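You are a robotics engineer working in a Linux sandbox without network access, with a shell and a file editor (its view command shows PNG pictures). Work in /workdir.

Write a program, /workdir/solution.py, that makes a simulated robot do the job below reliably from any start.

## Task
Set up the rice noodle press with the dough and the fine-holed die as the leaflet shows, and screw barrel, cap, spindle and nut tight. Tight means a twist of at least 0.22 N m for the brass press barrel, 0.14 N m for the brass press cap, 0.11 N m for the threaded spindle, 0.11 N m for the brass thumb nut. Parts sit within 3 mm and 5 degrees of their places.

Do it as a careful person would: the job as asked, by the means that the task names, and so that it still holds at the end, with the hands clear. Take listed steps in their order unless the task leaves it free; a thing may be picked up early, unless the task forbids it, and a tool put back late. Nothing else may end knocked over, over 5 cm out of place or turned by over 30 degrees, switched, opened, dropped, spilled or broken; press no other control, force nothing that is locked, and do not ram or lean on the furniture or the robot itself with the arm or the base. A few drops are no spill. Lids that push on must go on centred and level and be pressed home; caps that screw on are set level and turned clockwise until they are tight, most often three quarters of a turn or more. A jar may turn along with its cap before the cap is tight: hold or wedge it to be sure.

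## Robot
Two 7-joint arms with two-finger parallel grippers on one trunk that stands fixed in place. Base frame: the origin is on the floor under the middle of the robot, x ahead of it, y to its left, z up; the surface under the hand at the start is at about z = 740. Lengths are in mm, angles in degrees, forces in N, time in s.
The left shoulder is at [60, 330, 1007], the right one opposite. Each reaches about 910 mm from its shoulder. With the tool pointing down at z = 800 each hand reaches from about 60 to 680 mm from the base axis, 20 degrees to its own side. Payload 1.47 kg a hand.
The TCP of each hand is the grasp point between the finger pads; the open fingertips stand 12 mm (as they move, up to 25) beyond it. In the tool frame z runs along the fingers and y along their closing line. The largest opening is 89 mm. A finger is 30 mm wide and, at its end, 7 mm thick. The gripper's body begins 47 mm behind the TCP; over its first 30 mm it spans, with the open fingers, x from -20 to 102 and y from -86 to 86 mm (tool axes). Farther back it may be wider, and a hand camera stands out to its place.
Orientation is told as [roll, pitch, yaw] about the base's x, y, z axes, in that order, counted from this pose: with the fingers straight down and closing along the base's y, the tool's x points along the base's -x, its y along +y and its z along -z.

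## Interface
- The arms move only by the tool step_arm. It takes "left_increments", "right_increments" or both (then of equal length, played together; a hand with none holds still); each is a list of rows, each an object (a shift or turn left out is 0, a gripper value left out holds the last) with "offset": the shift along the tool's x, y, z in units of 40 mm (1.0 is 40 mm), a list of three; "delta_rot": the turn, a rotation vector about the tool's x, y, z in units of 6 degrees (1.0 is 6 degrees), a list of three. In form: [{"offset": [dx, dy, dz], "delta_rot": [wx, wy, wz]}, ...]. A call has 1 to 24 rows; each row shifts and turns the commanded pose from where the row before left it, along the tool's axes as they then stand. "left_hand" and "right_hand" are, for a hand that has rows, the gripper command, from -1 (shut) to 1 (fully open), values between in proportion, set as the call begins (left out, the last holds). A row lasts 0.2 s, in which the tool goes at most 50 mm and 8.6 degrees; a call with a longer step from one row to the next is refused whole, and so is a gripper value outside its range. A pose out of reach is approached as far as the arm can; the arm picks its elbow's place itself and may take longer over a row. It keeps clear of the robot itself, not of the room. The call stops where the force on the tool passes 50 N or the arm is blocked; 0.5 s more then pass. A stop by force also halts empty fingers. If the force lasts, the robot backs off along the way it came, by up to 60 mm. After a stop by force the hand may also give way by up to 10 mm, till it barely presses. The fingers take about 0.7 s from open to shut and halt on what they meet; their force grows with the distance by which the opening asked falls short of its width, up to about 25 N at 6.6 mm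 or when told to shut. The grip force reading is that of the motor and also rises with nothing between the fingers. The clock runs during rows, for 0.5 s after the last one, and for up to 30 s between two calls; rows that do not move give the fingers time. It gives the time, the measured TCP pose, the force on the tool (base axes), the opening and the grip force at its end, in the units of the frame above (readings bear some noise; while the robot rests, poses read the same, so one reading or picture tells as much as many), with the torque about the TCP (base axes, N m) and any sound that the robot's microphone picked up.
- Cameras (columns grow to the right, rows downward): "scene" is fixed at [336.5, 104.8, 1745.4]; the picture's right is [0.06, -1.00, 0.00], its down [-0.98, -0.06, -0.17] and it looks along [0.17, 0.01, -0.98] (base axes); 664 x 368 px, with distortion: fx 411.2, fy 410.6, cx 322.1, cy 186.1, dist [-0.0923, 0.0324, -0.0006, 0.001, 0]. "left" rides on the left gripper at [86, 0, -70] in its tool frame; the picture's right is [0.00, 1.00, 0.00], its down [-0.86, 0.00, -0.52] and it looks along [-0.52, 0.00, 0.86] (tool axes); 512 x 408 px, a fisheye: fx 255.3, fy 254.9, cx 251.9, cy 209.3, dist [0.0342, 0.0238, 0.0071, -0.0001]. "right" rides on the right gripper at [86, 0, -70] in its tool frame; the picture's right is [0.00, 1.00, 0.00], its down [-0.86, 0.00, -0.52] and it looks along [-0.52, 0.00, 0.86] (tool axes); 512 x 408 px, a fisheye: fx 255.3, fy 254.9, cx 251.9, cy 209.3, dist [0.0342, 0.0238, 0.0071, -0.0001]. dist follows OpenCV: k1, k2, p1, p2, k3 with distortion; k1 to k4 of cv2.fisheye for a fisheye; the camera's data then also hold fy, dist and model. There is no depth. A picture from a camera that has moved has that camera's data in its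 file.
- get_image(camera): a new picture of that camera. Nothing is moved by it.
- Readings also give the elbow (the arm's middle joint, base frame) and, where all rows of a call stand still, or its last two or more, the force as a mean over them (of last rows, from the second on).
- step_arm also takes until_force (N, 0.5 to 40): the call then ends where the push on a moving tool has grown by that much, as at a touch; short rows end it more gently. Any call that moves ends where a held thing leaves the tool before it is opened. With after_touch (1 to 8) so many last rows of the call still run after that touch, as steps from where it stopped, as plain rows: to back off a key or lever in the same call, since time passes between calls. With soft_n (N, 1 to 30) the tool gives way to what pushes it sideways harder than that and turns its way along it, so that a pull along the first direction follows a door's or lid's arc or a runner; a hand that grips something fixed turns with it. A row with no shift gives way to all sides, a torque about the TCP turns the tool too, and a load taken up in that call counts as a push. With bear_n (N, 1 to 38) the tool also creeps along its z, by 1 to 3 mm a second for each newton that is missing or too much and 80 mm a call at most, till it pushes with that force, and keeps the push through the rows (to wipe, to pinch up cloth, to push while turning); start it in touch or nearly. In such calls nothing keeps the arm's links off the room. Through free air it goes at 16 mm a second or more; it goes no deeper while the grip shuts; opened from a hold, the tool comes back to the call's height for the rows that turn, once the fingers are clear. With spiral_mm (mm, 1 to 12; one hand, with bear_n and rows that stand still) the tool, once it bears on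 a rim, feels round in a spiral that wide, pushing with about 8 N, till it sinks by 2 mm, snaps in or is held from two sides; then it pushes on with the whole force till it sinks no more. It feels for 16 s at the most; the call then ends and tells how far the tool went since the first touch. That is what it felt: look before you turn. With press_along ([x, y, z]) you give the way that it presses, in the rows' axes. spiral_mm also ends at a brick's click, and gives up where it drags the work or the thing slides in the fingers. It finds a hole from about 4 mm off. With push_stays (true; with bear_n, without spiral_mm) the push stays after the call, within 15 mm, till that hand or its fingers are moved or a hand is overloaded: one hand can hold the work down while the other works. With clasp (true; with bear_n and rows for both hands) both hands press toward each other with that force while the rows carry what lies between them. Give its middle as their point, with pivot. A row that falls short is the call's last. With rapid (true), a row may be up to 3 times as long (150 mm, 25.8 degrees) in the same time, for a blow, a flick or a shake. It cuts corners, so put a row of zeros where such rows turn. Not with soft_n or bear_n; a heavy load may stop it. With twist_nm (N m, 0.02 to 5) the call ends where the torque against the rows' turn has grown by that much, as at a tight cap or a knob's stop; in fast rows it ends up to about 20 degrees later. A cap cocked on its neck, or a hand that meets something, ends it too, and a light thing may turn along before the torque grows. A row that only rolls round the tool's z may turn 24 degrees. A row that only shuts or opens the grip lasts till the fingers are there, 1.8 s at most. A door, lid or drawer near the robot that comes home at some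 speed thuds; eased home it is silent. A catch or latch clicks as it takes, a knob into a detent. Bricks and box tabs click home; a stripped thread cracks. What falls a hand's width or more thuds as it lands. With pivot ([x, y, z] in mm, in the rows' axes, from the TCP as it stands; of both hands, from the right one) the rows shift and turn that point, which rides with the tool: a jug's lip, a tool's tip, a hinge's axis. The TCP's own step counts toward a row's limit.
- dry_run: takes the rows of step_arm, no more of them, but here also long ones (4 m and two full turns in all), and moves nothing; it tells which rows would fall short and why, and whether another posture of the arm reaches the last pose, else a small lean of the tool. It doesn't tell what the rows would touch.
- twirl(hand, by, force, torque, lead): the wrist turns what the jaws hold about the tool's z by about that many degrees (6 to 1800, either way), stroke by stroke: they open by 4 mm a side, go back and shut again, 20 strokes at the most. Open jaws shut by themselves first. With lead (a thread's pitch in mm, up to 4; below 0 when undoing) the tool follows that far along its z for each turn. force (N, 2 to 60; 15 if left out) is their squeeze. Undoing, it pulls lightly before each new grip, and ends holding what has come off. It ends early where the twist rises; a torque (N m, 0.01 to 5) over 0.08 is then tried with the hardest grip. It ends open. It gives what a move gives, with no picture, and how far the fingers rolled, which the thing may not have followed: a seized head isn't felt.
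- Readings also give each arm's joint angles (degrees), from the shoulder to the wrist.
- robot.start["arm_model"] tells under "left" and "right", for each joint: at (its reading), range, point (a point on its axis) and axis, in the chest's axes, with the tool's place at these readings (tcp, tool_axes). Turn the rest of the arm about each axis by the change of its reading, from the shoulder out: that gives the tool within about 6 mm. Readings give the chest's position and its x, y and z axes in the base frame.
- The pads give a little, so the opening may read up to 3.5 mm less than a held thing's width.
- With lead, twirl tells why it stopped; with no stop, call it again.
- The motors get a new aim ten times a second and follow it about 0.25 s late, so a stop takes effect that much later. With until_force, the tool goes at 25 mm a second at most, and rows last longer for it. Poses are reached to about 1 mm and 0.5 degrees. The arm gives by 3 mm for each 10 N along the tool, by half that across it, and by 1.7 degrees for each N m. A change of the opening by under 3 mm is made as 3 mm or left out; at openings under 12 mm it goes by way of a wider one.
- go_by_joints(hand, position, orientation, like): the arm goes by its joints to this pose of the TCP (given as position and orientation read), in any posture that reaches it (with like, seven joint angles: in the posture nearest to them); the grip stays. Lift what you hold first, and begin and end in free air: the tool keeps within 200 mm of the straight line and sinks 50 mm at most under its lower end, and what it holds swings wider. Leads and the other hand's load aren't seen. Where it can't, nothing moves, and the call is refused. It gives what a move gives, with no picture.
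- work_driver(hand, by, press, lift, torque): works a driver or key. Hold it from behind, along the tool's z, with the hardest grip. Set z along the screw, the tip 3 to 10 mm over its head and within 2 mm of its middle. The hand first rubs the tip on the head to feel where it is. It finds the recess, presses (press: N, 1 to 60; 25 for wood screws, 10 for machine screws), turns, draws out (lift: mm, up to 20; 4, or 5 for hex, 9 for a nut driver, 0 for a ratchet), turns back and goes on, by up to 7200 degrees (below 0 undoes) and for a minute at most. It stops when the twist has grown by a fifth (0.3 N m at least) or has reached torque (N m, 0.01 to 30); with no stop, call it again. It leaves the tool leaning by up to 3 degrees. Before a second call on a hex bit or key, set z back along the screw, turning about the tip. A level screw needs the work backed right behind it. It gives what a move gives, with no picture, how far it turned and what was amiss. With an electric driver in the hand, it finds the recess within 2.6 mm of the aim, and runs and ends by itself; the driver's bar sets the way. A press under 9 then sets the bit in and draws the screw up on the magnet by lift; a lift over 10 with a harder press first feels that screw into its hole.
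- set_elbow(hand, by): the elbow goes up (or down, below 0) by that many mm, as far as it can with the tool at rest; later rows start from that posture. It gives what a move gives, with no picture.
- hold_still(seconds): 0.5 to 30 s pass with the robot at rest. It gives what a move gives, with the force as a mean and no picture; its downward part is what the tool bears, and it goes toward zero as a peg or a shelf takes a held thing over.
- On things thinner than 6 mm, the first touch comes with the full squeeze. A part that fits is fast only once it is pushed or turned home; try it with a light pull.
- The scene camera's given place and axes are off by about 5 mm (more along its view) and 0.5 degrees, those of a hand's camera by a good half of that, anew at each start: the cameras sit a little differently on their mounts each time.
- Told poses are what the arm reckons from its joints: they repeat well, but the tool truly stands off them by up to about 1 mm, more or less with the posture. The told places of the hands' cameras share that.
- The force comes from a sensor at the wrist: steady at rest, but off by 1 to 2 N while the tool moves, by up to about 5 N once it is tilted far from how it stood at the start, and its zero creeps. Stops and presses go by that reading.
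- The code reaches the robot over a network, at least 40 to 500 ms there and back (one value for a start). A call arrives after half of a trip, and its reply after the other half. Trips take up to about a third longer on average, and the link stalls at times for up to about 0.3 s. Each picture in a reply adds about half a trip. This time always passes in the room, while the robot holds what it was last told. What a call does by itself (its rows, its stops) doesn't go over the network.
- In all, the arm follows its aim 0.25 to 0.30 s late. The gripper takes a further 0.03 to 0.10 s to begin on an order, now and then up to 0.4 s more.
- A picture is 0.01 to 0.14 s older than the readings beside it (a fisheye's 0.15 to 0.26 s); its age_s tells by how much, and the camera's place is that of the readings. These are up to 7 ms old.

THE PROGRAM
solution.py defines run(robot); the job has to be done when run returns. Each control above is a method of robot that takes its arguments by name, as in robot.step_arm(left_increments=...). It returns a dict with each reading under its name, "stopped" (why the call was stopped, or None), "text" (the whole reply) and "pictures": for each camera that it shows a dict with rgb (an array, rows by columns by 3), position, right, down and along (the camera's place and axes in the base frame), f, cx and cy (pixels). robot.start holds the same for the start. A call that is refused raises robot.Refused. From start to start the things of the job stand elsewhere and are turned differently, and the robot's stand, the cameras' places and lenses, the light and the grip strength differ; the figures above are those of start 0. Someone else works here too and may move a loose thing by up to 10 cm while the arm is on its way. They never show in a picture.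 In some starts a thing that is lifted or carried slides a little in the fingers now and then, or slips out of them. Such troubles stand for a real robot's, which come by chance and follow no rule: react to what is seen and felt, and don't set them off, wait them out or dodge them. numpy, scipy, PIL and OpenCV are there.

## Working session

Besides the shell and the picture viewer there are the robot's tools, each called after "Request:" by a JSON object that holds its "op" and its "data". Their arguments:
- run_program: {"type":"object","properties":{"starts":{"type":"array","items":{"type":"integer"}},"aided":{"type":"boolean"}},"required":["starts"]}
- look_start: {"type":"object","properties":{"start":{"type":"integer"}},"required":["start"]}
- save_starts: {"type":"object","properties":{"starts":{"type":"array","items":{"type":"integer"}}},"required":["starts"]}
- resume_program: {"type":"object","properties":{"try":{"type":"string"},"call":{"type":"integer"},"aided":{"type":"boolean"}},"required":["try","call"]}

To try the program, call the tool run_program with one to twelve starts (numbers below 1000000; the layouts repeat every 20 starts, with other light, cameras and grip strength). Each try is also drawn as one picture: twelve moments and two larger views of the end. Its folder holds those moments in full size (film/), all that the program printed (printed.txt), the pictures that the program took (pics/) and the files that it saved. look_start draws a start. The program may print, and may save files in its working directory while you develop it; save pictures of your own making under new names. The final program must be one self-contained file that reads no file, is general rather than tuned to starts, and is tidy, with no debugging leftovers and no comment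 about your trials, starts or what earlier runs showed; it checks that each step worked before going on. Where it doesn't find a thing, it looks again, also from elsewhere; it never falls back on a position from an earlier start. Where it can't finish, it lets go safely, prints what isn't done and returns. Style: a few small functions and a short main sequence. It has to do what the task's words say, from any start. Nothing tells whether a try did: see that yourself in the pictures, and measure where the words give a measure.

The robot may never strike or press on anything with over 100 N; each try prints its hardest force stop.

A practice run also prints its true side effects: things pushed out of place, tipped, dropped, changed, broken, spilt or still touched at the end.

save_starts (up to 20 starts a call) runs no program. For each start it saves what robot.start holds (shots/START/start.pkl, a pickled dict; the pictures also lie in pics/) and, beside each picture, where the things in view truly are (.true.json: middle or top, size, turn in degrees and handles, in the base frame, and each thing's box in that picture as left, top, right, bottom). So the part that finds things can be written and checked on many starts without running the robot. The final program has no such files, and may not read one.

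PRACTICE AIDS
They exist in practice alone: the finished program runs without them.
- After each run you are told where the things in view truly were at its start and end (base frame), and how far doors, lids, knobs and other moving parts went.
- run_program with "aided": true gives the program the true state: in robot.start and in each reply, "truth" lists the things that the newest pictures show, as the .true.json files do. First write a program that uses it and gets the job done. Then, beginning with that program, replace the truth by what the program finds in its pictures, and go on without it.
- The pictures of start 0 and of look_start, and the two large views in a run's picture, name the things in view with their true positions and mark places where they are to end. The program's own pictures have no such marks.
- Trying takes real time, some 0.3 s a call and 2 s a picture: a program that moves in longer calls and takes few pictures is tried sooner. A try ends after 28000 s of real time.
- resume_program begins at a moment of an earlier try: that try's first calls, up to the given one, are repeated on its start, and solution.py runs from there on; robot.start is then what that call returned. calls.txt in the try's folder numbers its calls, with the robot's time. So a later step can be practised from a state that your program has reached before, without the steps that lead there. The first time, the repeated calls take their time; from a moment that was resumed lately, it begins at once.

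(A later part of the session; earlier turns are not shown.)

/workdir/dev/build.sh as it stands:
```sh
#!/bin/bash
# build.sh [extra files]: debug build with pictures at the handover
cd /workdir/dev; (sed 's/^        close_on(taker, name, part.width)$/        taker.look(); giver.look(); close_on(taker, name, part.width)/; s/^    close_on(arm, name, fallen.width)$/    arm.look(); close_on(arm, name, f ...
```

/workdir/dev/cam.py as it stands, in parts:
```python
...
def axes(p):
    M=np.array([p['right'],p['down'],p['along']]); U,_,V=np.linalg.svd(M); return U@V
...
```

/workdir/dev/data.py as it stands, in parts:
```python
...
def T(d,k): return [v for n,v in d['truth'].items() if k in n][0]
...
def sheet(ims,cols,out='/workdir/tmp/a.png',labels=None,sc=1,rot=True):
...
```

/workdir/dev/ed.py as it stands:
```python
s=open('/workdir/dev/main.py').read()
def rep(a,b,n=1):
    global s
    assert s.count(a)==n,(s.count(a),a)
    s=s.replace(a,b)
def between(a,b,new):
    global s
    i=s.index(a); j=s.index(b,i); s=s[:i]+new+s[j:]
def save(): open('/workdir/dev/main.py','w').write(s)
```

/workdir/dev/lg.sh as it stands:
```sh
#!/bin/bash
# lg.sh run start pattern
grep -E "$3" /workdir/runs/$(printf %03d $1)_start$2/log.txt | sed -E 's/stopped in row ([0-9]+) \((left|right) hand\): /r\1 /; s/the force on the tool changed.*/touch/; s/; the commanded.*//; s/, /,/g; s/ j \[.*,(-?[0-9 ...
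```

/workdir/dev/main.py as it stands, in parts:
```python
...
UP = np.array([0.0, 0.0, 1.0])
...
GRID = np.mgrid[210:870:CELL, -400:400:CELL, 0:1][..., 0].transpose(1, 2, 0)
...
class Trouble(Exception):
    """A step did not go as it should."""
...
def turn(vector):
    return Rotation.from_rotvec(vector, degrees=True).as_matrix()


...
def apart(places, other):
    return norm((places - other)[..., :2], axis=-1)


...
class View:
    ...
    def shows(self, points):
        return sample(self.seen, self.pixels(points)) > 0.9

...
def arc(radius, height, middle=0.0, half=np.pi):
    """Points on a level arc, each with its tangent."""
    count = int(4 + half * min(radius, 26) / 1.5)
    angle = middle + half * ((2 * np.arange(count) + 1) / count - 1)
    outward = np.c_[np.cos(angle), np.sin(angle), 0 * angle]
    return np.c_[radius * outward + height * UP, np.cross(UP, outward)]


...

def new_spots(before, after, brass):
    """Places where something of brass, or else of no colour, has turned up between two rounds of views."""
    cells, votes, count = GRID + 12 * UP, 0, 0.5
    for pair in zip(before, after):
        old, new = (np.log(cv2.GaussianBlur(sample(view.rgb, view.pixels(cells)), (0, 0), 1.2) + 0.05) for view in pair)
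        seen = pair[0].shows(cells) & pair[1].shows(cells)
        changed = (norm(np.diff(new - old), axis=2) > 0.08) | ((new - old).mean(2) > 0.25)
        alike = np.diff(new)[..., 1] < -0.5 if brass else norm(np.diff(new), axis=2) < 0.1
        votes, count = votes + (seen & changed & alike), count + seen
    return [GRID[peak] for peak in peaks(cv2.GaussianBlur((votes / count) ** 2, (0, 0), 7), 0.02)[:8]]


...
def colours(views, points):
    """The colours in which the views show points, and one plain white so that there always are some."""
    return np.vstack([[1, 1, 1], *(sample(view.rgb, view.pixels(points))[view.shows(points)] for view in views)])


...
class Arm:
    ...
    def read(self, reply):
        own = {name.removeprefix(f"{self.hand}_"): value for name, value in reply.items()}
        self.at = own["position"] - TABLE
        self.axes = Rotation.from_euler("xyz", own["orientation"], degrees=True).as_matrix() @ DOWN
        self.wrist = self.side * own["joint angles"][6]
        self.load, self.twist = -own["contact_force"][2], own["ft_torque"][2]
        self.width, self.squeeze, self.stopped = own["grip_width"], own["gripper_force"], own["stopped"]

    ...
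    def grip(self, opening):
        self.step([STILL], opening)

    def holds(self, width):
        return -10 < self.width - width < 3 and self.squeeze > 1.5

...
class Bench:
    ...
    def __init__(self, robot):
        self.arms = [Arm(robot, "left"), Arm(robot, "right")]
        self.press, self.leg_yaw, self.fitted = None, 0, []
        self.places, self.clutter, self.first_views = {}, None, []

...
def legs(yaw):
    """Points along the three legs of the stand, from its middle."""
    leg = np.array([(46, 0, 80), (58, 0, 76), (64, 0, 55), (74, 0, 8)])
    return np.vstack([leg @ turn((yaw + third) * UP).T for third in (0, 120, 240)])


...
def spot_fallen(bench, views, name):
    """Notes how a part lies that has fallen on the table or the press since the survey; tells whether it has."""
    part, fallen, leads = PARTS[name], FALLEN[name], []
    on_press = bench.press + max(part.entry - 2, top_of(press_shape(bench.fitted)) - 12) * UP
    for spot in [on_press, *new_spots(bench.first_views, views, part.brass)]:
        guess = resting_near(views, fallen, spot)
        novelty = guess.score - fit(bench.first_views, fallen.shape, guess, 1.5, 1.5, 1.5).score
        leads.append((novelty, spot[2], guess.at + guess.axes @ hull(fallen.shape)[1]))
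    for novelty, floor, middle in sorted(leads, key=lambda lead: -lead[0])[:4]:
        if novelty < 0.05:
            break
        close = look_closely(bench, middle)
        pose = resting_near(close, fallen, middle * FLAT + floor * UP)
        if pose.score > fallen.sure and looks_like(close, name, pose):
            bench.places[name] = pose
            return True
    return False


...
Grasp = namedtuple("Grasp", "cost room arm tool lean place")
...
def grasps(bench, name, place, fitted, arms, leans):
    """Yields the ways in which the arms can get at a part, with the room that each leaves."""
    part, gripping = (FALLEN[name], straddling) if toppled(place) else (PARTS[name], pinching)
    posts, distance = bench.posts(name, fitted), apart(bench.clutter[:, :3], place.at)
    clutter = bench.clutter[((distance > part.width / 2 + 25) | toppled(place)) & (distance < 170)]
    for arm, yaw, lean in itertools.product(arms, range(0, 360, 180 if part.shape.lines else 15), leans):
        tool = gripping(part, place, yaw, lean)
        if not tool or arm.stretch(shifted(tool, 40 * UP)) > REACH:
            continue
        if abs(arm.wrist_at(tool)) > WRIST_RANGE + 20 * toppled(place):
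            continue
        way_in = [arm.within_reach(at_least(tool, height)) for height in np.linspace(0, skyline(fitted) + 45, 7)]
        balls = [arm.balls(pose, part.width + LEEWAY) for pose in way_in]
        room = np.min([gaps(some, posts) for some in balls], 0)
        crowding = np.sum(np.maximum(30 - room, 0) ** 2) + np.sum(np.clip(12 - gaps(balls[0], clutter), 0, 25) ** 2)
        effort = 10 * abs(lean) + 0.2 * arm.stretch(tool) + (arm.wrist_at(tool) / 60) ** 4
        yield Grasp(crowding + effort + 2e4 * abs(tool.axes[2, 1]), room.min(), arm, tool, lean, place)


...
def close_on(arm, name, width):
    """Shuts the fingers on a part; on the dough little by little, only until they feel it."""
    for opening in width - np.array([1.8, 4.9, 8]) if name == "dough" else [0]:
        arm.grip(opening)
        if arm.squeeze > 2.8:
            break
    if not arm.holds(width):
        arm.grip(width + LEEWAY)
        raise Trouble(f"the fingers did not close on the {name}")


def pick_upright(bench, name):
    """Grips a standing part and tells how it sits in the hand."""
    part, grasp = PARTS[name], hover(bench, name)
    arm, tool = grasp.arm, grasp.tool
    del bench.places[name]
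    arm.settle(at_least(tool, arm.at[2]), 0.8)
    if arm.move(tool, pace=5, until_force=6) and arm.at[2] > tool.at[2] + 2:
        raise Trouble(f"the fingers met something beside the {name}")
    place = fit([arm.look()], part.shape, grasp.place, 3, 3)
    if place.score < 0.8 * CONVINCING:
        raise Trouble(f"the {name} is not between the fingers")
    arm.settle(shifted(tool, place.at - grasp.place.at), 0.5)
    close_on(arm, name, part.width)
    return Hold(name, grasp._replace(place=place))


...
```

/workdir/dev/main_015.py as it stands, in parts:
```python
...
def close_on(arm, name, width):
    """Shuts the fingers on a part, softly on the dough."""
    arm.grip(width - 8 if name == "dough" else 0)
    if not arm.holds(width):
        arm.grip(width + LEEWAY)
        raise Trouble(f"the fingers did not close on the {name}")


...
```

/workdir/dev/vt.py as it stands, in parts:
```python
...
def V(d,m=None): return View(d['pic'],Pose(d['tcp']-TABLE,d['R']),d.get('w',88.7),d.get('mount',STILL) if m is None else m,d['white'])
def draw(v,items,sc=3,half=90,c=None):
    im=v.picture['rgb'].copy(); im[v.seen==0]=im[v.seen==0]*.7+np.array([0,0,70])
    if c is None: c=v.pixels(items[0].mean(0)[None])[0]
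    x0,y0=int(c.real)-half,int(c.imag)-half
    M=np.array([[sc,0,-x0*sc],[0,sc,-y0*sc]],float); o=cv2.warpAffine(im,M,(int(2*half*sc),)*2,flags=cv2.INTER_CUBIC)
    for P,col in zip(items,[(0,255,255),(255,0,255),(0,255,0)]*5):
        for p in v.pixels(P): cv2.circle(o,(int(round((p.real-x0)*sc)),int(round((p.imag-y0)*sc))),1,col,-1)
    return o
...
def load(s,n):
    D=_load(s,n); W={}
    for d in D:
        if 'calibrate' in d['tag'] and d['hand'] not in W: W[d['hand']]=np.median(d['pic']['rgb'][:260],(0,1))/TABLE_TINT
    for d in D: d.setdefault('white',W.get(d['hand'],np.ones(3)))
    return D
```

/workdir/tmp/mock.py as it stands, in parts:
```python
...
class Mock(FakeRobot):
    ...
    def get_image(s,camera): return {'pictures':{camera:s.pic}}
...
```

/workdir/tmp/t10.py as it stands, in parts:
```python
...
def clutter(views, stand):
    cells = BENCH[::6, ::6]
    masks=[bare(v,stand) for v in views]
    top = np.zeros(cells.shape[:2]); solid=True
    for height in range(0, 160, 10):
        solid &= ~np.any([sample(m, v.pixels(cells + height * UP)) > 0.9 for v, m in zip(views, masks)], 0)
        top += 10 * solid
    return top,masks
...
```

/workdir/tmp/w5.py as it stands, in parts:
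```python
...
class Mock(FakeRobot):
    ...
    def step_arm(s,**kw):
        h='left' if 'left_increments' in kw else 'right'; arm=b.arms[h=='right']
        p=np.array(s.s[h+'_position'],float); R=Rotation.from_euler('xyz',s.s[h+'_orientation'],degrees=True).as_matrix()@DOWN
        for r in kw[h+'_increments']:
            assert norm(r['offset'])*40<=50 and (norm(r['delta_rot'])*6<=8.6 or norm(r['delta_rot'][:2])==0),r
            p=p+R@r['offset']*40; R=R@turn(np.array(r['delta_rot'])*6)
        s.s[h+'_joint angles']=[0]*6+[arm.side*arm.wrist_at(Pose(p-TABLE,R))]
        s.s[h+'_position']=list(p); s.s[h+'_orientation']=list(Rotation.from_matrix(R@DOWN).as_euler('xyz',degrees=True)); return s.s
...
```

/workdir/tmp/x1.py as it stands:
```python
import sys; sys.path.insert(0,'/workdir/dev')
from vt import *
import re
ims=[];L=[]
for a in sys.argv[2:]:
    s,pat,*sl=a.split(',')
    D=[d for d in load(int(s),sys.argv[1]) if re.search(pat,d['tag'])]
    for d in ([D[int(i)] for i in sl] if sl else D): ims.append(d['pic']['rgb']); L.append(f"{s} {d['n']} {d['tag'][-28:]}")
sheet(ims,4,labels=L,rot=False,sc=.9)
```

Request:
{"op": "resume_program", "data": {"try": "016_start22", "call": 156, "aided": true}}

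```text
start 22: the program ran to its end; ended at 621 s after 278 calls; force stops 0; side effects: press dough broken; press dough is still touched; picture: runs/017_start22/film.png
truly, at the start (base frame, mm): three-legged press stand middle [588.0, 23.0, 787.0], turned -88.0 degrees; fine-holed die middle [365.0, 61.0, 763.0], turned 86.0 degrees; rice dough roll middle [473.0, 177.0, 771.0], turned 110.0 degrees; steel piston middle [641.0, -130.0, 755.0], turned -38.0 degrees; press crank middle [442.0, -81.0, 765.0], turned -102.0 degrees; brass press barrel middle [602.0, 190.0, 785.0], turned -166.0 degrees; brass press cap middle [528.0, -134.0, 757.0], turned 74.0 degrees; threaded spindle middle [355.0, -100.0, 796.0], turned 86.0 degrees; brass thumb nut middle [284.0, -53.0, 747.0], turned -103.0 degrees; tiffin spoon middle [342.0, 318.0, 811.0], turned -90.0 degrees; tiffin fork middle [406.0, 318.0, 811.0], turned -90.0 degrees; wide-holed die middle [360.0, -21.0, 763.0], turned 86.0 degrees; folded blue t-shirt middle [389.0, -387.0, 771.0], turned -89.0 degrees; star die middle [370.0, 142.0, 763.0], turned 86.0 degrees; folded blue t-shirt middle [399.0, -382.0, 750.0], turned -91.0 degrees; wooden die board middle [363.0, 25.0, 758.0], turned -94.0 degrees
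truly, at the end (base frame, mm): three-legged press stand middle [588.0, 23.0, 787.0], turned -88.0 degrees; fine-holed die middle [584.0, 23.0, 821.0], turned 96.0 degrees; rice dough roll middle [478.0, 174.0, 771.0], turned 117.0 degrees; steel piston middle [641.0, -130.0, 755.0], turned -38.0 degrees; press crank middle [442.0, -81.0, 765.0], turned -102.0 degrees; brass press barrel middle [583.0, 23.0, 868.0], turned -22.0 degrees; brass press cap middle [528.0, -134.0, 757.0], turned 74.0 degrees; threaded spindle middle [355.0, -100.0, 796.0], turned 86.0 degrees; brass thumb nut middle [284.0, -53.0, 747.0], turned -103.0 degrees; small steel saucer middle [474.0, 177.0, 745.0], turned 109.0 degrees; star die middle [370.0, 142.0, 763.0], turned 86.0 degrees; tiffin carrier lid middle [524.0, 310.0, 754.0], turned 90.0 degrees; tiffin fork middle [406.0, 318.0, 811.0], turned -90.0 degrees; wooden cutlery block middle [374.0, 320.0, 758.0], turned -90.0 degrees; tiffin spoon middle [342.0, 318.0, 811.0], turned -90.0 degrees; wooden die board middle [363.0, 25.0, 758.0], turned -94.0 degrees
air small 80.1/0.1/1.2 76.7/0.0/1.0 74.1/0.1/1.0 70.7/0.2/1.6 68.1/0.1/1.6 64.7/0.1/1.5 60.8/0.1/1.0 58.0/0.1/1.6 54.9/0.0/1.5 52.0/0.1/1.5 48.9/0.2/1.0 46.0/0.1/1.0 42.9/0.2/1.0 40.0/0.1/1.0 36.9/0.0/1.6 32.8/0.2/1.0 29.9/0.0/1.0 26.8/0.1/1.6 23.9/0.0/1.5 20.8/0.1/1.0
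air big 34.8/0.0/1.4 34.8/0.1/1.2 34.8/0.0/1.4 34.8/0.0/1.2 34.8/0.1/1.4 34.8/0.1/1.2 34.8/0.1/1.4 34.8/0.0/1.2 34.8/0.0/1.2 34.8/0.1/1.2 34.8/0.1/1.3 34.8/0.0/1.2 34.8/0.1/1.2 34.8/0.0/1.2 34.8/0.2/1.4 34.8/0.1/1.3 34.8/0.0/1.3 34.8/0.2/1.4 34.8/0.0/1.2 34.8/0.1/1.2 34.8/0.0/1.5 34.8/0.1/1.5 34.8/0.1/1.4 34.8/0.0/1.2 34.8/0.0/1.2
35 35.9/2.1/1.4 35.9/2.9/1.5 35.9/2.5/1.4 35.9/3.2/1.4 35.9/3.3/1.2 35.9/3.2/1.4 35.9/3.2/1.4 35.9/3.3/1.2 35.9/3.6/1.2 35.9/4.1/1.2 35.9/2.9/1.2 35.9/3.0/1.5 35.9/3.4/1.4 35.9/3.5/1.4 35.9/3.4/1.2 35.9/3.0/1.5 35.6/3.2/1.4 35.9/3.2/1.2 35.9/2.8/1.2 35.6/3.2/1.4 35.6/3.2/1.4 35.6/3.2/1.2 35.6/3.2/1.2 35.6/3.1/1.4 35.6/3.4/1.2 35.6/3.0/1.2 35.6/3.2/1.2 35.6/2.9/1.4 35.1/3.1/1.9 35.9/2.6/1.5 35.9/2.0/1.2 35.9/3.1/1.2 35.9/2.8/1.2 35.6/2.5/1.5 35.6/2.8/1.4 35.6/2.8/1.4 35.1/2.6/1.9 35.9/2.6/1.5 35.9/1.8/1.4 35.9/3.5/1.3
33 34.3/4.4/1.5 34.8/4.3/1.2 34.1/4.3/1.9 34.3/3.9/1.4 34.3/4.0/1.4 33.3/0.7/2.0 34.1/2.4/1.6 34.1/2.3/1.4 33.5/2.4/1.2 33.5/2.8/1.4 33.5/3.4/1.2 33.5/2.9/2.0 34.1/2.5/1.8 33.5/2.6/1.4 33.5/2.5/1.4 33.3/2.9/1.8 34.1/2.8/1.4 34.1/2.6/1.4 33.5/2.2/1.4 33.5/3.3/1.4 33.5/3.0/1.2 33.5/3.3/1.5 33.5/3.4/1.6 33.3/2.4/2.0 34.3/2.7/1.2 34.1/2.9/1.4 34.1/2.6/1.5 33.5/2.7/1.4 33.5/3.3/1.4 33.5/2.2/1.4 33.5/3.1/1.4 42.1/0.0/1.8 34.1/4.2/2.2! 33.5/3.3/1.2 33.3/3.1/1.8 33.5/2.1/1.4 33.5/2.6/1.4 33.5/3.5/1.6 33.3/3.0/1.9 34.1/2.4/1.4
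steps 38.7/0.1/1.2 35.9/0.9/1.0 33.3/2.3/1.2 | 39.3/0.1/1.2 36.4/0.9/1.0 33.3/2.5/1.0 | 39.3/0.0/1.5 36.9/1.0/1.7! 33.3/2.9/1.2 | 39.3/0.2/1.2 36.4/0.9/1.6 33.3/2.0/1.2 | 39.3/0.0/1.2 35.1/6.2/1.0 34.1/2.5/1.0 | 38.7/0.0/1.2 35.9/1.1/1.6 33.3/2.7/1.2 | 38.7/0.1/1.2 36.4/1.7/1.0 33.3/2.5/1.3 | 39.3/0.0/1.2 36.9/0.6/1.5 34.1/2.5/1.8 | 38.7/0.0/1.2 35.9/1.7/1.6 33.3/2.7/1.2 | 39.3/0.1/1.2 36.4/0.9/1.0 33.3/2.7/1.2 | 39.3/0.0/1.2 36.9/0.5/1.8! 32.8/2.9/1.2 | 38.7/0.1/1.2 35.9/1.3/1.6 33.3/3.0/1.4 |
```

```bash
cd /workdir; for s in 20 21 22 23 24 25 26 27 28 29 30 31; do echo -n "$s: "; dev/lg.sh 16 $s 'dough:.*(close_on)' 8 | head -1 | tr '\n' ' '; dev/lg.sh 16 $s 'barrel:.*close_on' | head -1 | sed -E 's/.* w ([0-9.]+ [0-9.]+).*/\1/' | tr '\n' ' '; awk '/get_image/{d=$2-p; if(!m||d<m)m=d} {p=$2} END{print m}' runs/016_start$s/calls.txt; done; cat > solution.py <<'EOF'
import numpy as np
Z={"offset":[0,0,0],"delta_rot":[0,0,0]}
def run(robot):
    def g(w,row=Z):
        return robot.step_arm(left_increments=[row], left_hand=2*w/89-1)
    print(list(robot.dry_run(left_increments=[Z]))[:12])
    for i in range(14):
        t0=g(89)['time']; R=[g(35,{"offset":[0,0,.004*(-1)**i]})]
        while R[-1]['time']<t0+1.7: R.append(robot.get_image(camera='left'))
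        print(*[f"{r['time']-t0:.1f}:{r['left_grip_width']}/{r['left_gripper_force']}" for r in R])
    g(59)
EOF
```

```text
20: 179 299. 51.1 27.4 0.2
21: 162 250. 51.6 28.5 0.2
22: 157 252. 52.0 27.7 0.2
23: 150 217. 52.2 28.0 0.1
24: 162 230. 51.4 28.0 0.1
25: 190 319. 51.5 28.0 0.2
26: 146 268. 51.6 28.0 0.4
27: 165 275. 51.6 27.6 0.3
28: 153 236. 52.0 20.4 0.2
29: 184 275. 51.9 25.7 0.1
30: 170 254. 51.5 27.9 0.1
31: 151 233. 51.5 22.0 0.1
```

Request:
{"op": "resume_program", "data": {"try": "016_start23", "call": 149}}

```text
start 23: the program crashed; ended at 219 s after 4 calls; force stops 0; side effects: press dough is still touched; picture: runs/018_start23/film.png
truly, at the start (base frame, mm): three-legged press stand middle [538.0, 37.0, 787.0], turned -83.0 degrees; fine-holed die middle [386.0, 72.0, 763.0], turned 92.0 degrees; rice dough roll middle [560.0, 191.0, 771.0], turned 93.0 degrees; steel piston middle [634.0, -101.0, 755.0], turned -119.0 degrees; press crank middle [399.0, -196.0, 765.0], turned 129.0 degrees; brass press barrel middle [668.0, 189.0, 785.0], turned -149.0 degrees; brass press cap middle [531.0, -105.0, 757.0], turned 152.0 degrees; threaded spindle middle [391.0, -89.0, 796.0], turned 92.0 degrees; brass thumb nut middle [470.0, 209.0, 747.0], turned 31.0 degrees; tiffin spoon middle [392.0, 318.0, 811.0], turned -90.0 degrees; tiffin fork middle [456.0, 318.0, 811.0], turned -90.0 degrees; star die middle [384.0, 154.0, 763.0], turned 92.0 degrees; wooden cutlery block middle [424.0, 320.0, 758.0], turned -90.0 degrees; small steel saucer middle [560.0, 191.0, 745.0], turned 93.0 degrees; wooden die board middle [387.0, 36.0, 758.0], turned -88.0 degrees; wide-holed die middle [389.0, -10.0, 763.0], turned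 92.0 degrees
truly, at the end (base frame, mm): three-legged press stand middle [538.0, 37.0, 787.0], turned -83.0 degrees; fine-holed die middle [533.0, 36.0, 821.0], turned 89.0 degrees; rice dough roll middle [561.0, 191.0, 771.0], turned 92.0 degrees; steel piston middle [634.0, -101.0, 755.0], turned -119.0 degrees; press crank middle [399.0, -196.0, 765.0], turned 129.0 degrees; brass press barrel middle [533.0, 36.0, 868.0], turned -66.0 degrees; brass press cap middle [531.0, -105.0, 757.0], turned 152.0 degrees; threaded spindle middle [391.0, -89.0, 796.0], turned 92.0 degrees; brass thumb nut middle [470.0, 209.0, 747.0], turned 31.0 degrees; small steel saucer middle [560.0, 191.0, 745.0], turned 93.0 degrees; tiffin carrier lid middle [574.0, 310.0, 754.0], turned 90.0 degrees; tiffin fork middle [456.0, 318.0, 811.0], turned -90.0 degrees; star die middle [384.0, 154.0, 763.0], turned 92.0 degrees; wooden cutlery block middle [424.0, 320.0, 758.0], turned -90.0 degrees; tiffin spoon middle [392.0, 318.0, 811.0], turned -90.0 degrees; wooden die board middle [387.0, 36.0, 758.0], turned -88.0 degrees
['stopped', 'text', 'every row is in reach', 'pictures']
Traceback (most recent call last):
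  File "solution.py", line 9, in run
    while R[-1]['time']<t0+1.7: R.append(robot.get_image(camera='left'))
          ~~~~~^^^^^^^^
KeyError: 'time'
```

```bash
cd /workdir; cat > solution.py <<'EOF'
import numpy as np
Z={"offset":[0,0,0],"delta_rot":[0,0,0]}
def run(robot):
    def g(h,w,rows=[Z]):
        r=robot.step_arm(**{h+'_increments':rows, h+'_hand':2*w/89-1})
        return f"{r[h+'_grip_width']}/{r[h+'_gripper_force']}"
    for h in ('right','left'):
        print(h,*[(g(h,w,[Z]*3),f"{w}:"+g(h,35,[{"offset":[0,0,.004*(-1)**w]}]))[1] for w in range(89,38,-1)])
    print(g('left',59),g('left',35,[Z]*3),g('left',59))
EOF
```

```text
(no output)
```

Request:
{"op": "resume_program", "data": {"try": "016_start23", "call": 149, "aided": true}}

```text
start 23: the program ran to its end; ended at 502 s after 207 calls; force stops 0; side effects: none; picture: runs/019_start23/film.png
truly, at the start (base frame, mm): three-legged press stand middle [538.0, 37.0, 787.0], turned -83.0 degrees; fine-holed die middle [386.0, 72.0, 763.0], turned 92.0 degrees; rice dough roll middle [560.0, 191.0, 771.0], turned 93.0 degrees; steel piston middle [634.0, -101.0, 755.0], turned -119.0 degrees; press crank middle [399.0, -196.0, 765.0], turned 129.0 degrees; brass press barrel middle [668.0, 189.0, 785.0], turned -149.0 degrees; brass press cap middle [531.0, -105.0, 757.0], turned 152.0 degrees; threaded spindle middle [391.0, -89.0, 796.0], turned 92.0 degrees; brass thumb nut middle [470.0, 209.0, 747.0], turned 31.0 degrees; tiffin spoon middle [392.0, 318.0, 811.0], turned -90.0 degrees; tiffin fork middle [456.0, 318.0, 811.0], turned -90.0 degrees; star die middle [384.0, 154.0, 763.0], turned 92.0 degrees; wooden cutlery block middle [424.0, 320.0, 758.0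], turned -90.0 degrees; small steel saucer middle [560.0, 191.0, 745.0], turned 93.0 degrees; wooden die board middle [387.0, 36.0, 758.0], turned -88.0 degrees; wide-holed die middle [389.0, -10.0, 763.0], turned 92.0 degrees
truly, at the end (base frame, mm): three-legged press stand middle [538.0, 37.0, 787.0], turned -83.0 degrees; fine-holed die middle [533.0, 36.0, 821.0], turned 89.0 degrees; rice dough roll middle [563.0, 192.0, 771.0], turned 87.0 degrees; steel piston middle [634.0, -101.0, 755.0], turned -119.0 degrees; press crank middle [399.0, -196.0, 765.0], turned 129.0 degrees; brass press barrel middle [533.0, 36.0, 868.0], turned -66.0 degrees; brass press cap middle [531.0, -105.0, 757.0], turned 152.0 degrees; threaded spindle middle [391.0, -89.0, 796.0], turned 92.0 degrees; small steel saucer middle [560.0, 191.0, 745.0], turned 93.0 degrees; tiffin carrier lid middle [574.0, 310.0, 754.0], turned 90.0 degrees; tiffin fork middle [456.0, 318.0, 811.0], turned -90.0 degrees; star die middle [384.0, 154.0, 763.0], turned 92.0 degrees; wooden cutlery block middle [424.0, 320.0, 758.0], turned -90.0 degrees; tiffin spoon middle [392.0, 318.0, 811.0], turned -90.0 degrees; wooden die board middle [387.0, 36.0, 758.0], turned -88.0 degrees; sauce cup middle [484.0, 422.0, 755.0], turned 90.0 degrees
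right 89:35.1/0.1 88:34.4/0.1 87:34.4/0.1 86:34.8/0.1 85:34.8/0.0 84:34.8/0.1 83:35.1/0.0 82:35.1/0.1 81:34.4/0.0 80:34.4/0.1 79:34.8/0.1 78:35.1/0.0 77:34.8/0.0 76:35.1/0.1 75:35.1/0.1 74:35.1/0.1 73:35.1/0.0 72:35.1/0.1 71:35.1/0.1 70:35.1/0.0 69:35.1/0.0 68:35.1/0.0 67:35.1/0.1 66:35.1/0.0 65:35.1/0.1 64:35.1/0.1 63:35.1/0.0 62:35.1/0.0 61:35.1/0.0 60:35.1/0.1 59:35.1/0.0 58:35.1/0.0 57:35.1/0.0 56:35.1/0.0 55:35.1/0.0 54:35.1/0.0 53:35.1/0.1 52:35.1/0.0 51:35.1/0.0 50:35.1/0.0 49:35.1/0.1 48:35.1/0.1 47:35.1/0.1 46:35.1/0.0 45:35.1/0.0 44:35.1/0.1 43:35.1/0.0 42:35.1/0.2 41:35.1/0.1 40:35.1/0.0 39:35.1/0.1
left 89:36.3/2.2 88:35.9/3.1 87:35.9/2.3 86:36.3/2.8 85:36.3/2.6 84:35.9/2.7 83:35.9/3.1 82:35.9/2.6 81:35.9/2.5 80:35.5/3.3 79:35.9/2.8 78:35.9/2.7 77:35.9/2.6 76:35.9/2.9 75:35.9/2.5 74:35.9/2.6 73:35.9/3.2 72:35.5/3.2 71:35.5/2.9 70:35.5/2.8 69:35.5/2.4 68:35.5/2.8 67:35.5/3.2 66:35.5/2.5 65:35.5/2.7 64:36.3/2.2 63:35.9/2.1 62:35.9/2.1 61:35.5/2.0 60:35.5/3.0 59:35.5/2.8 58:35.5/3.3 57:35.5/2.8 56:35.5/2.5 55:35.5/3.0 54:35.5/2.7 53:35.5/2.9 52:36.3/2.2 51:35.9/3.4 50:35.9/2.5 49:35.9/3.0 48:35.9/2.9 47:35.9/2.5 46:35.5/3.2 45:35.5/2.4 44:35.5/2.6 43:35.5/2.4 42:35.5/3.3 41:35.5/3.0 40:35.5/3.1 39:35.5/2.6
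58.8/0.1 35.5/2.7 58.5/0.1
```

```bash
cd /workdir; dev/lg.sh 15 1 '^(22[5-9]|23[0-4]) ' 170 | cut -d' ' -f1,3- | sed 's/:pick>hand_over>//'; dev/lg.sh 15 5 '^(24[4-9]|250) ' 170 | cut -d' ' -f1,3-| sed 's/:pick>hand_over>//'; grep dough runs/015_start[15]/printed.txt
```

```text
225 43 :pick>hand_over ring [525.5 16. ] -90.0 known [526. 16.4 0. ]
226 look l [379.7,0.0,944.8] [0.0,-44.9,-89.9] F [-0.2,0.0,-0.7] T [0.06,-0.08,0.19] w 34.6 3.4 j7 73
227 44 :pick>hand_over ring [525.5 16. ] -90.0 known [526. 16.4 0. ]
228 close_on>grip r [379.9,-40.0,964.4] [-45.2,0.1,179.9] F [-0.8,-1.0,0.4] T [0.1,-0.02,-0.09] w 36.0 7.4 j7 -19
229 grip l [379.9,0.2,944.8] [0.1,-45.0,-90.4] F [0.1,0.0,0.2] T [0.05,-0.05,0.15] w 58.4 0.0 j7 73
230 move l [380.3,71.3,1015.0] [-0.2,-45.0,-89.8] F [-0.1,-0.2,0.3] T [0.08,-0.07,0.18] w 58.4 0.0 j7 79
231 travel>park>move l [400.9,450.4,1089.9] [-0.2,-0.2,-31.7] F [-0.2,0.0,-0.2] T [0.0,-0.03,0.01] w 58.4 0.0 j7 126
232 travel>move r [380.3,-40.3,968.0] [0.2,0.0,161.4] F [-0.6,-0.3,-0.7] T [0.05,-0.1,-0.03] w 34.6 3.9 j7 49
233 travel>move r [380.1,-39.9,964.4] [0.2,0.0,161.5] F [-0.6,-0.4,-0.6] T [0.06,-0.09,-0.02] w 34.6 4.6 j7 49
234 :move r [380.1,-40.2,994.5] [-0.2,-0.2,161.5] F [-0.3,-0.4,-0.4] T [0.07,-0.05,-0.03] w 34.6 3.9 j7 47
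244 close_on>grip r [379.5,-49.6,973.8] [-57.3,0.3,179.3] F [0.8,-0.2,0.2] T [0.03,0.08,0.14] w 36.3 9.1 j7 -33
245 grip l [379.8,-0.5,957.1] [0.5,-57.3,-90.6] F [0.2,0.1,-0.3] T [-0.06,0.03,0.0] w 58.7 0.0 j7 58
246 move l [379.6,84.0,1011.1] [0.7,-57.3,-90.6] F [0.2,0.0,-0.3] T [-0.05,0.03,0.0] w 58.7 0.1 j7 58
247 travel>park>move l [400.8,449.3,1092.3] [0.1,0.1,-33.3] F [0.0,0.1,0.1] T [-0.01,0.02,0.03] w 58.7 0.1 j7 96
248 travel>move r [380.0,-50.0,973.4] [-0.1,0.1,146.6] F [0.6,0.4,-0.2] T [-0.05,0.11,0.0] w 34.3 3.8 j7 33
249 :move r [379.8,-50.1,1003.2] [-0.1,0.1,146.7] F [1.0,0.0,-1.4] T [0.0,0.16,0.0] w 34.3 2.8 j7 34
250 :look r [379.9,-49.9,1003.0] [-0.1,0.0,146.7] F [0.8,0.3,-1.2] T [-0.03,0.15,0.0] w 34.3 2.8 j7 34
runs/015_start1/printed.txt:dough at [422. 263.  20.] 90 seen 0.46 [-0.2 -0.1  0.5] 90
runs/015_start1/printed.txt:dough HELD 446.1 [ 0.2 -0.1 -1.9] 1
runs/015_start5/printed.txt:dough at [526. 125.  20.] 90 seen 0.5 [ 0.2 -0.9  0.6] 90
runs/015_start5/printed.txt:dough HELD 500.4 [ 1.5  0.2 -0.2] 1
```

```bash
cd /workdir/dev; cat > /tmp/e.py <<'EOF'
import sys; sys.path.insert(0,'/workdir/dev')
from ed import *
between('''    """Shuts the fingers on a part; on''','''    if not arm.holds(width):''','''    """Shuts the fingers on a part, softly on the dough."""
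    arm.grip(width - 5.8 if name == "dough" else 0)
''')
rep('self.squeeze > 1.5','self.squeeze > 0.8')
save()
EOF
python /tmp/e.py; cd ..; dev/lg.sh 16 25 '^(38[89]|39[0-5]) ' 200 | cut -d' ' -f1,3-; dev/lg.sh 16 29 '^(46[89]|47[0-1]) ' 220 | cut -d' ' -f1,3-; python tmp/x1.py 16 25,nut:pick.pick_up,0,1 29,dough.*look_closely,-1,-2
```

```text
388 crank:is_seated>look l [524.6,-98.3,1085.2] [0.0,0.2,-153.9] F [-0.1,-0.5,0.3] T [0.06,-0.02,0.0] w 89.0 0.0 j7 54
389 55 crank:is_seated ring [ 527.5 -101.4] -85.0 known [ 527.4 -100.3 0. ] TRUE [495.0,-121.0,1005.0] bottom 230.0 tilt 12 yaw -148.0 rel [-36.8 7.4 80.1]
390 nut:pick>pick_upright>hover>travel>move l [446.0,-38.5,1084.7] [-0.1,-0.2,-59.9] F [-0.2,-0.3,0.5] T [0.05,-0.04,0.0] w 42.9 0.0 j7 132
391 nut:pick>pick_upright>hover>travel>move l [446.4,-37.4,795.1] [0.2,0.5,-60.1] F [0.1,-0.4,0.2] T [0.07,0.0,0.01] w 42.9 0.0 j7 122
392 nut:pick>pick_upright>hover>look l [446.4,-37.6,795.4] [0.2,0.5,-60.1] F [0.1,-0.4,0.3] T [0.06,-0.01,0.01] w 42.9 0.0 j7 122
393 56 nut:pick>pick_upright>hover ring [ 527.5 -101.4] -85.0 known [ 527.9 -100.4 0. ] TRUE [446.0,-39.0,747.0] bottom 0.0 tilt 0 yaw 61.0 rel [-1.4 -1.2 48.4]
394 nut:pick>pick_upright>settle>move l [446.1,-39.1,795.2] [-0.2,-0.1,-60.1] F [-0.1,-0.5,0.4] T [0.07,-0.02,0.0] w 42.9 0.0 j7 122
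395 nut:pick>pick_upright>move l [446.1,-38.9,776.8] [-0.1,-0.1,-60.1] F [-0.7,-0.2,1.1] T [0.09,-0.04,0.02] w 42.9 0.2 j7 121 !! r5 touch
468 dough:pick>find_part>spot_fallen>look_closely>travel>move l [744.0,410.8,956.8] [0.1,0.1,65.9] F [-0.9,0.6,-0.3] T [-0.11,-0.13,-0.01] w 88.8 0.1 j7 -113
469 dough:pick>find_part>spot_fallen>look_closely>travel>move l [743.6,410.4,959.5] [0.0,0.1,179.4] F [-1.1,0.4,-0.2] T [-0.08,-0.15,-0.02] w 88.8 0.0 j7 -2
470 dough:pick>find_part>spot_fallen>look_closely>travel>move l [772.3,414.1,863.6] [-0.2,1.8,178.7] F [-2.8,0.5,0.6] T [-0.07,-0.34,0.0] w 88.8 0.0 j7 -2 !! r18 touch
471 :find_press>fresh_views>look_round>travel>move l [753.0,412.4,956.2] [-0.1,1.3,178.7] F [-0.9,0.3,-1.4] T [-0.07,-0.12,0.0] w 88.8 0.1 j7 -4
```

View /workdir/tmp/a.png

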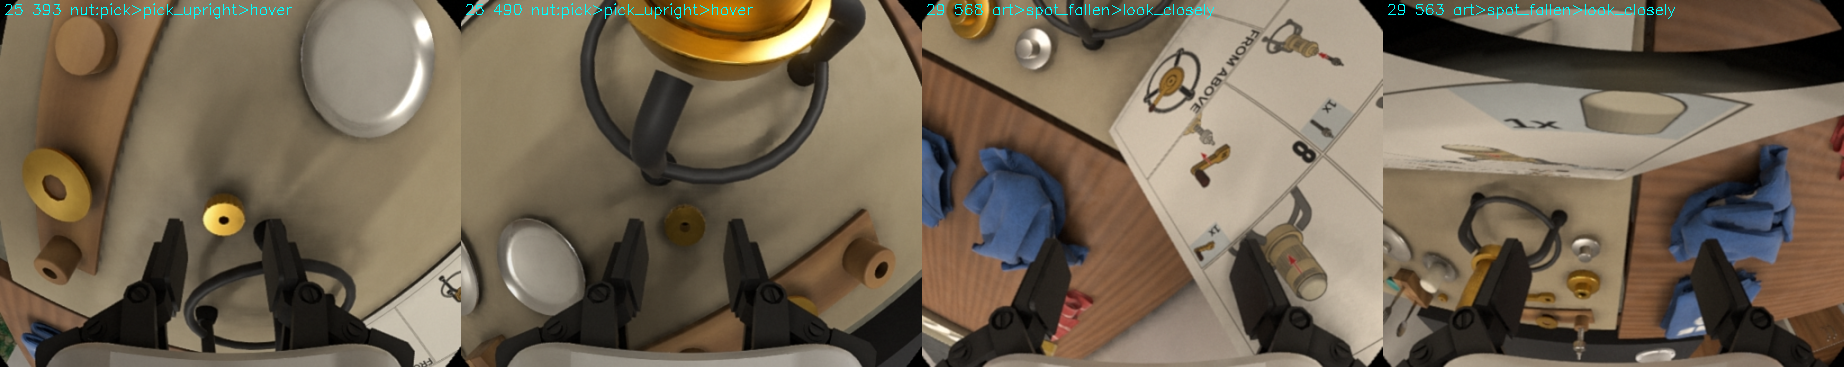

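```bash
cd /workdir; cat > tmp/y2.py <<'EOF'
import sys; sys.path.insert(0,'/workdir/dev')
from vt import *
D=load(25,16); ims=[]
for n in (393,490):
    d=[d for d in D if d['n']==n][0]; v=V(d); yaw=T(d,'press stand')['yaw']
    best=min(range(0,120,2),key=lambda y: colours([v], d['press']+legs(y)).mean()); print(yaw,best)
    foot=np.vstack([(arc(10,6)[:,:3]+[80,0,0])@turn((yaw+90+60+k)*UP).T for k in (0,120,240)])
    ims.append(draw(v,[d['press']+legs(yaw+90+60),d['press']+foot],2,110,c=270+200j))
for s in (29,21):
    C=pickle.load(open(f'/workdir/runs/016_start{s}/clutter.pkl','rb')); im=np.zeros((56,68,3),np.uint8)
    for x,y,t,r in C: im[55-int((x-210)/12),67-int((y+400)/12)]=cv2.applyColorMap(np.uint8([[t*1.55]]),cv2.COLORMAP_JET)[0,0,::-1]
    ims.append(cv2.resize(im,None,fx=6.4,fy=6.4,interpolation=0))
sheet(ims,4,rot=False)
EOF
python tmp/y2.py
```

```text
-85.0 2
-85.0 0
```

View /workdir/tmp/a.png

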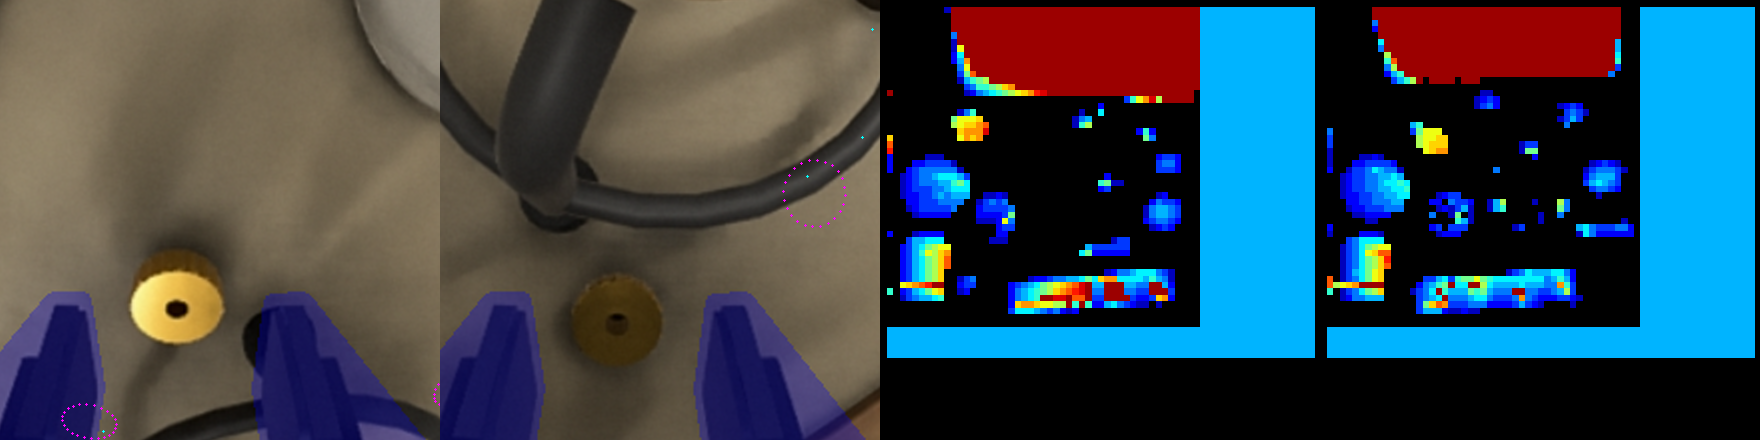

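```bash
cd /workdir; sed -i 's/yaw+90+60/yaw+90/g; s/for s in (29,21):/for s in ():/; s/sheet(ims,4/sheet(ims,2/' tmp/y2.py; python tmp/y2.py; python - <<'EOF'
import sys; sys.path.insert(0,'/workdir/dev')
from vt import *
D=load(29,16)
for n,t in D[-1]['truth'].items(): print(n,t['centre'],t['size'],t['foot_top_z'][1]-740) if t['foot_top_z'][1]>820 else 0
EOF
```

```text
-85.0 2
-85.0 0
three-legged press stand [597.0, -24.0, 787.0] [150.0, 159.0, 94.0] 94.0
fine-holed die [601.0, -24.0, 821.0] [51.0, 51.0, 3.0] 83.0
brass press barrel [601.0, -24.0, 868.0] [52.0, 52.0, 90.0] 173.0
threaded spindle [341.0, -113.0, 796.0] [24.0, 24.0, 97.0] 105.0
tiffin fork [406.0, 318.0, 811.0] [3.0, 22.0, 130.0] 136.0
tiffin spoon [342.0, 318.0, 811.0] [5.0, 28.0, 130.0] 136.0
leaflet [793.0, 33.0, 873.0] [420.0, 193.0, 265.0] 265.0Traceback (most recent call last):
  File "<stdin>", line 4, in <module>
KeyError: 'foot_top_z'
```

View /workdir/tmp/a.png

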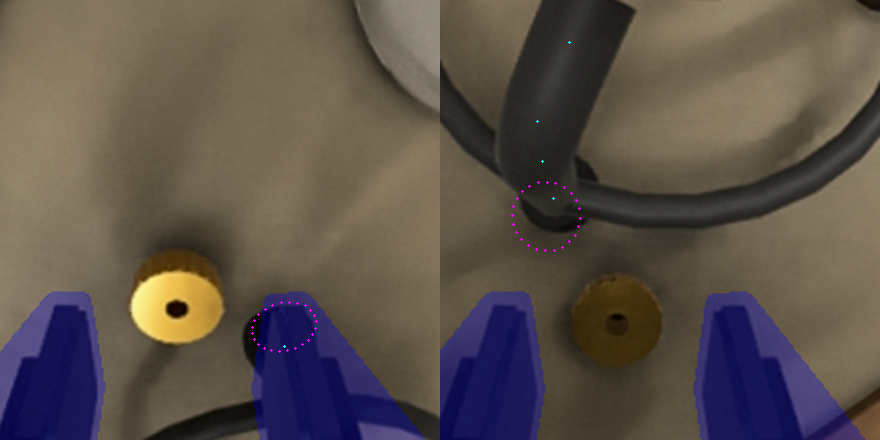

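```bash
cd /workdir/dev; cat > /tmp/e.py <<'EOF'
import sys; sys.path.insert(0,'/workdir/dev')
from ed import *
rep('''def new_spots(before, after, brass):
    """Places where something of brass, or else of no colour, has turned up between two rounds of views."""''','''def new_spots(before, after, brass, far):
    """Places short of far where something of brass, or else of no colour, has turned up between two sets of views."""''')
rep('''pair[0].shows(cells) & pair[1].shows(cells)''','''pair[0].shows(cells) & pair[1].shows(cells) & (cells[..., 0] < far)''')
rep('''    for spot in [on_press, *new_spots(bench.first_views, views, part.brass)]:''','''    leaflet = np.percentile([GRID.max(), *(x for x, _, top, _ in bench.clutter if top > 150 and x > bench.press[0])], 15)
    for spot in [on_press, *new_spots(bench.first_views, views, part.brass, leaflet)]:'''.replace('''    leaflet = np.percentile([GRID.max(), *(x for x, _, top, _ in bench.clutter if top > 150 and x > bench.press[0])], 15)
''','''    leaflet = [x for x, _, top, _ in bench.clutter if top > 150 and x > bench.press[0]] or GRID.max()
''').replace('part.brass, leaflet)','part.brass, np.percentile(leaflet, 15))'))
rep('''self.places, self.clutter, self.first_views = {}, None, []''','''self.places, self.clutter, self.first_views, self.blocked = {}, None, [], []''')
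rep('''        yield Grasp(crowding + effort + 2e4 * abs(tool.axes[2, 1]), room.min(), arm, tool, lean, place)''','''        blocked = sum(apart(tool.at, at) < 12 and abs(tool.axes[:, 1] @ line) > 0.9 for at, line in bench.blocked)
        cost = crowding + effort + 2e4 * abs(tool.axes[2, 1]) + 5e3 * blocked
        yield Grasp(cost, 0 if blocked else room.min(), arm, tool, lean, place)'''.replace('@ line)','@ jaws)').replace('at, line in','at, jaws in'))
rep('''        raise Trouble(f"the fingers met something beside the {name}")''','''        bench.places[name] = grasp.place
        bench.blocked.append((tool.at, tool.axes[:, 1]))
        raise Trouble(f"the fingers met something beside the {name}")''')
save()
EOF
python /tmp/e.py; awk 'length>120' main.py; ./build.sh; python -c "import ast;ast.parse(open('/workdir/solution.py').read())"
```

```text
(no output)
```

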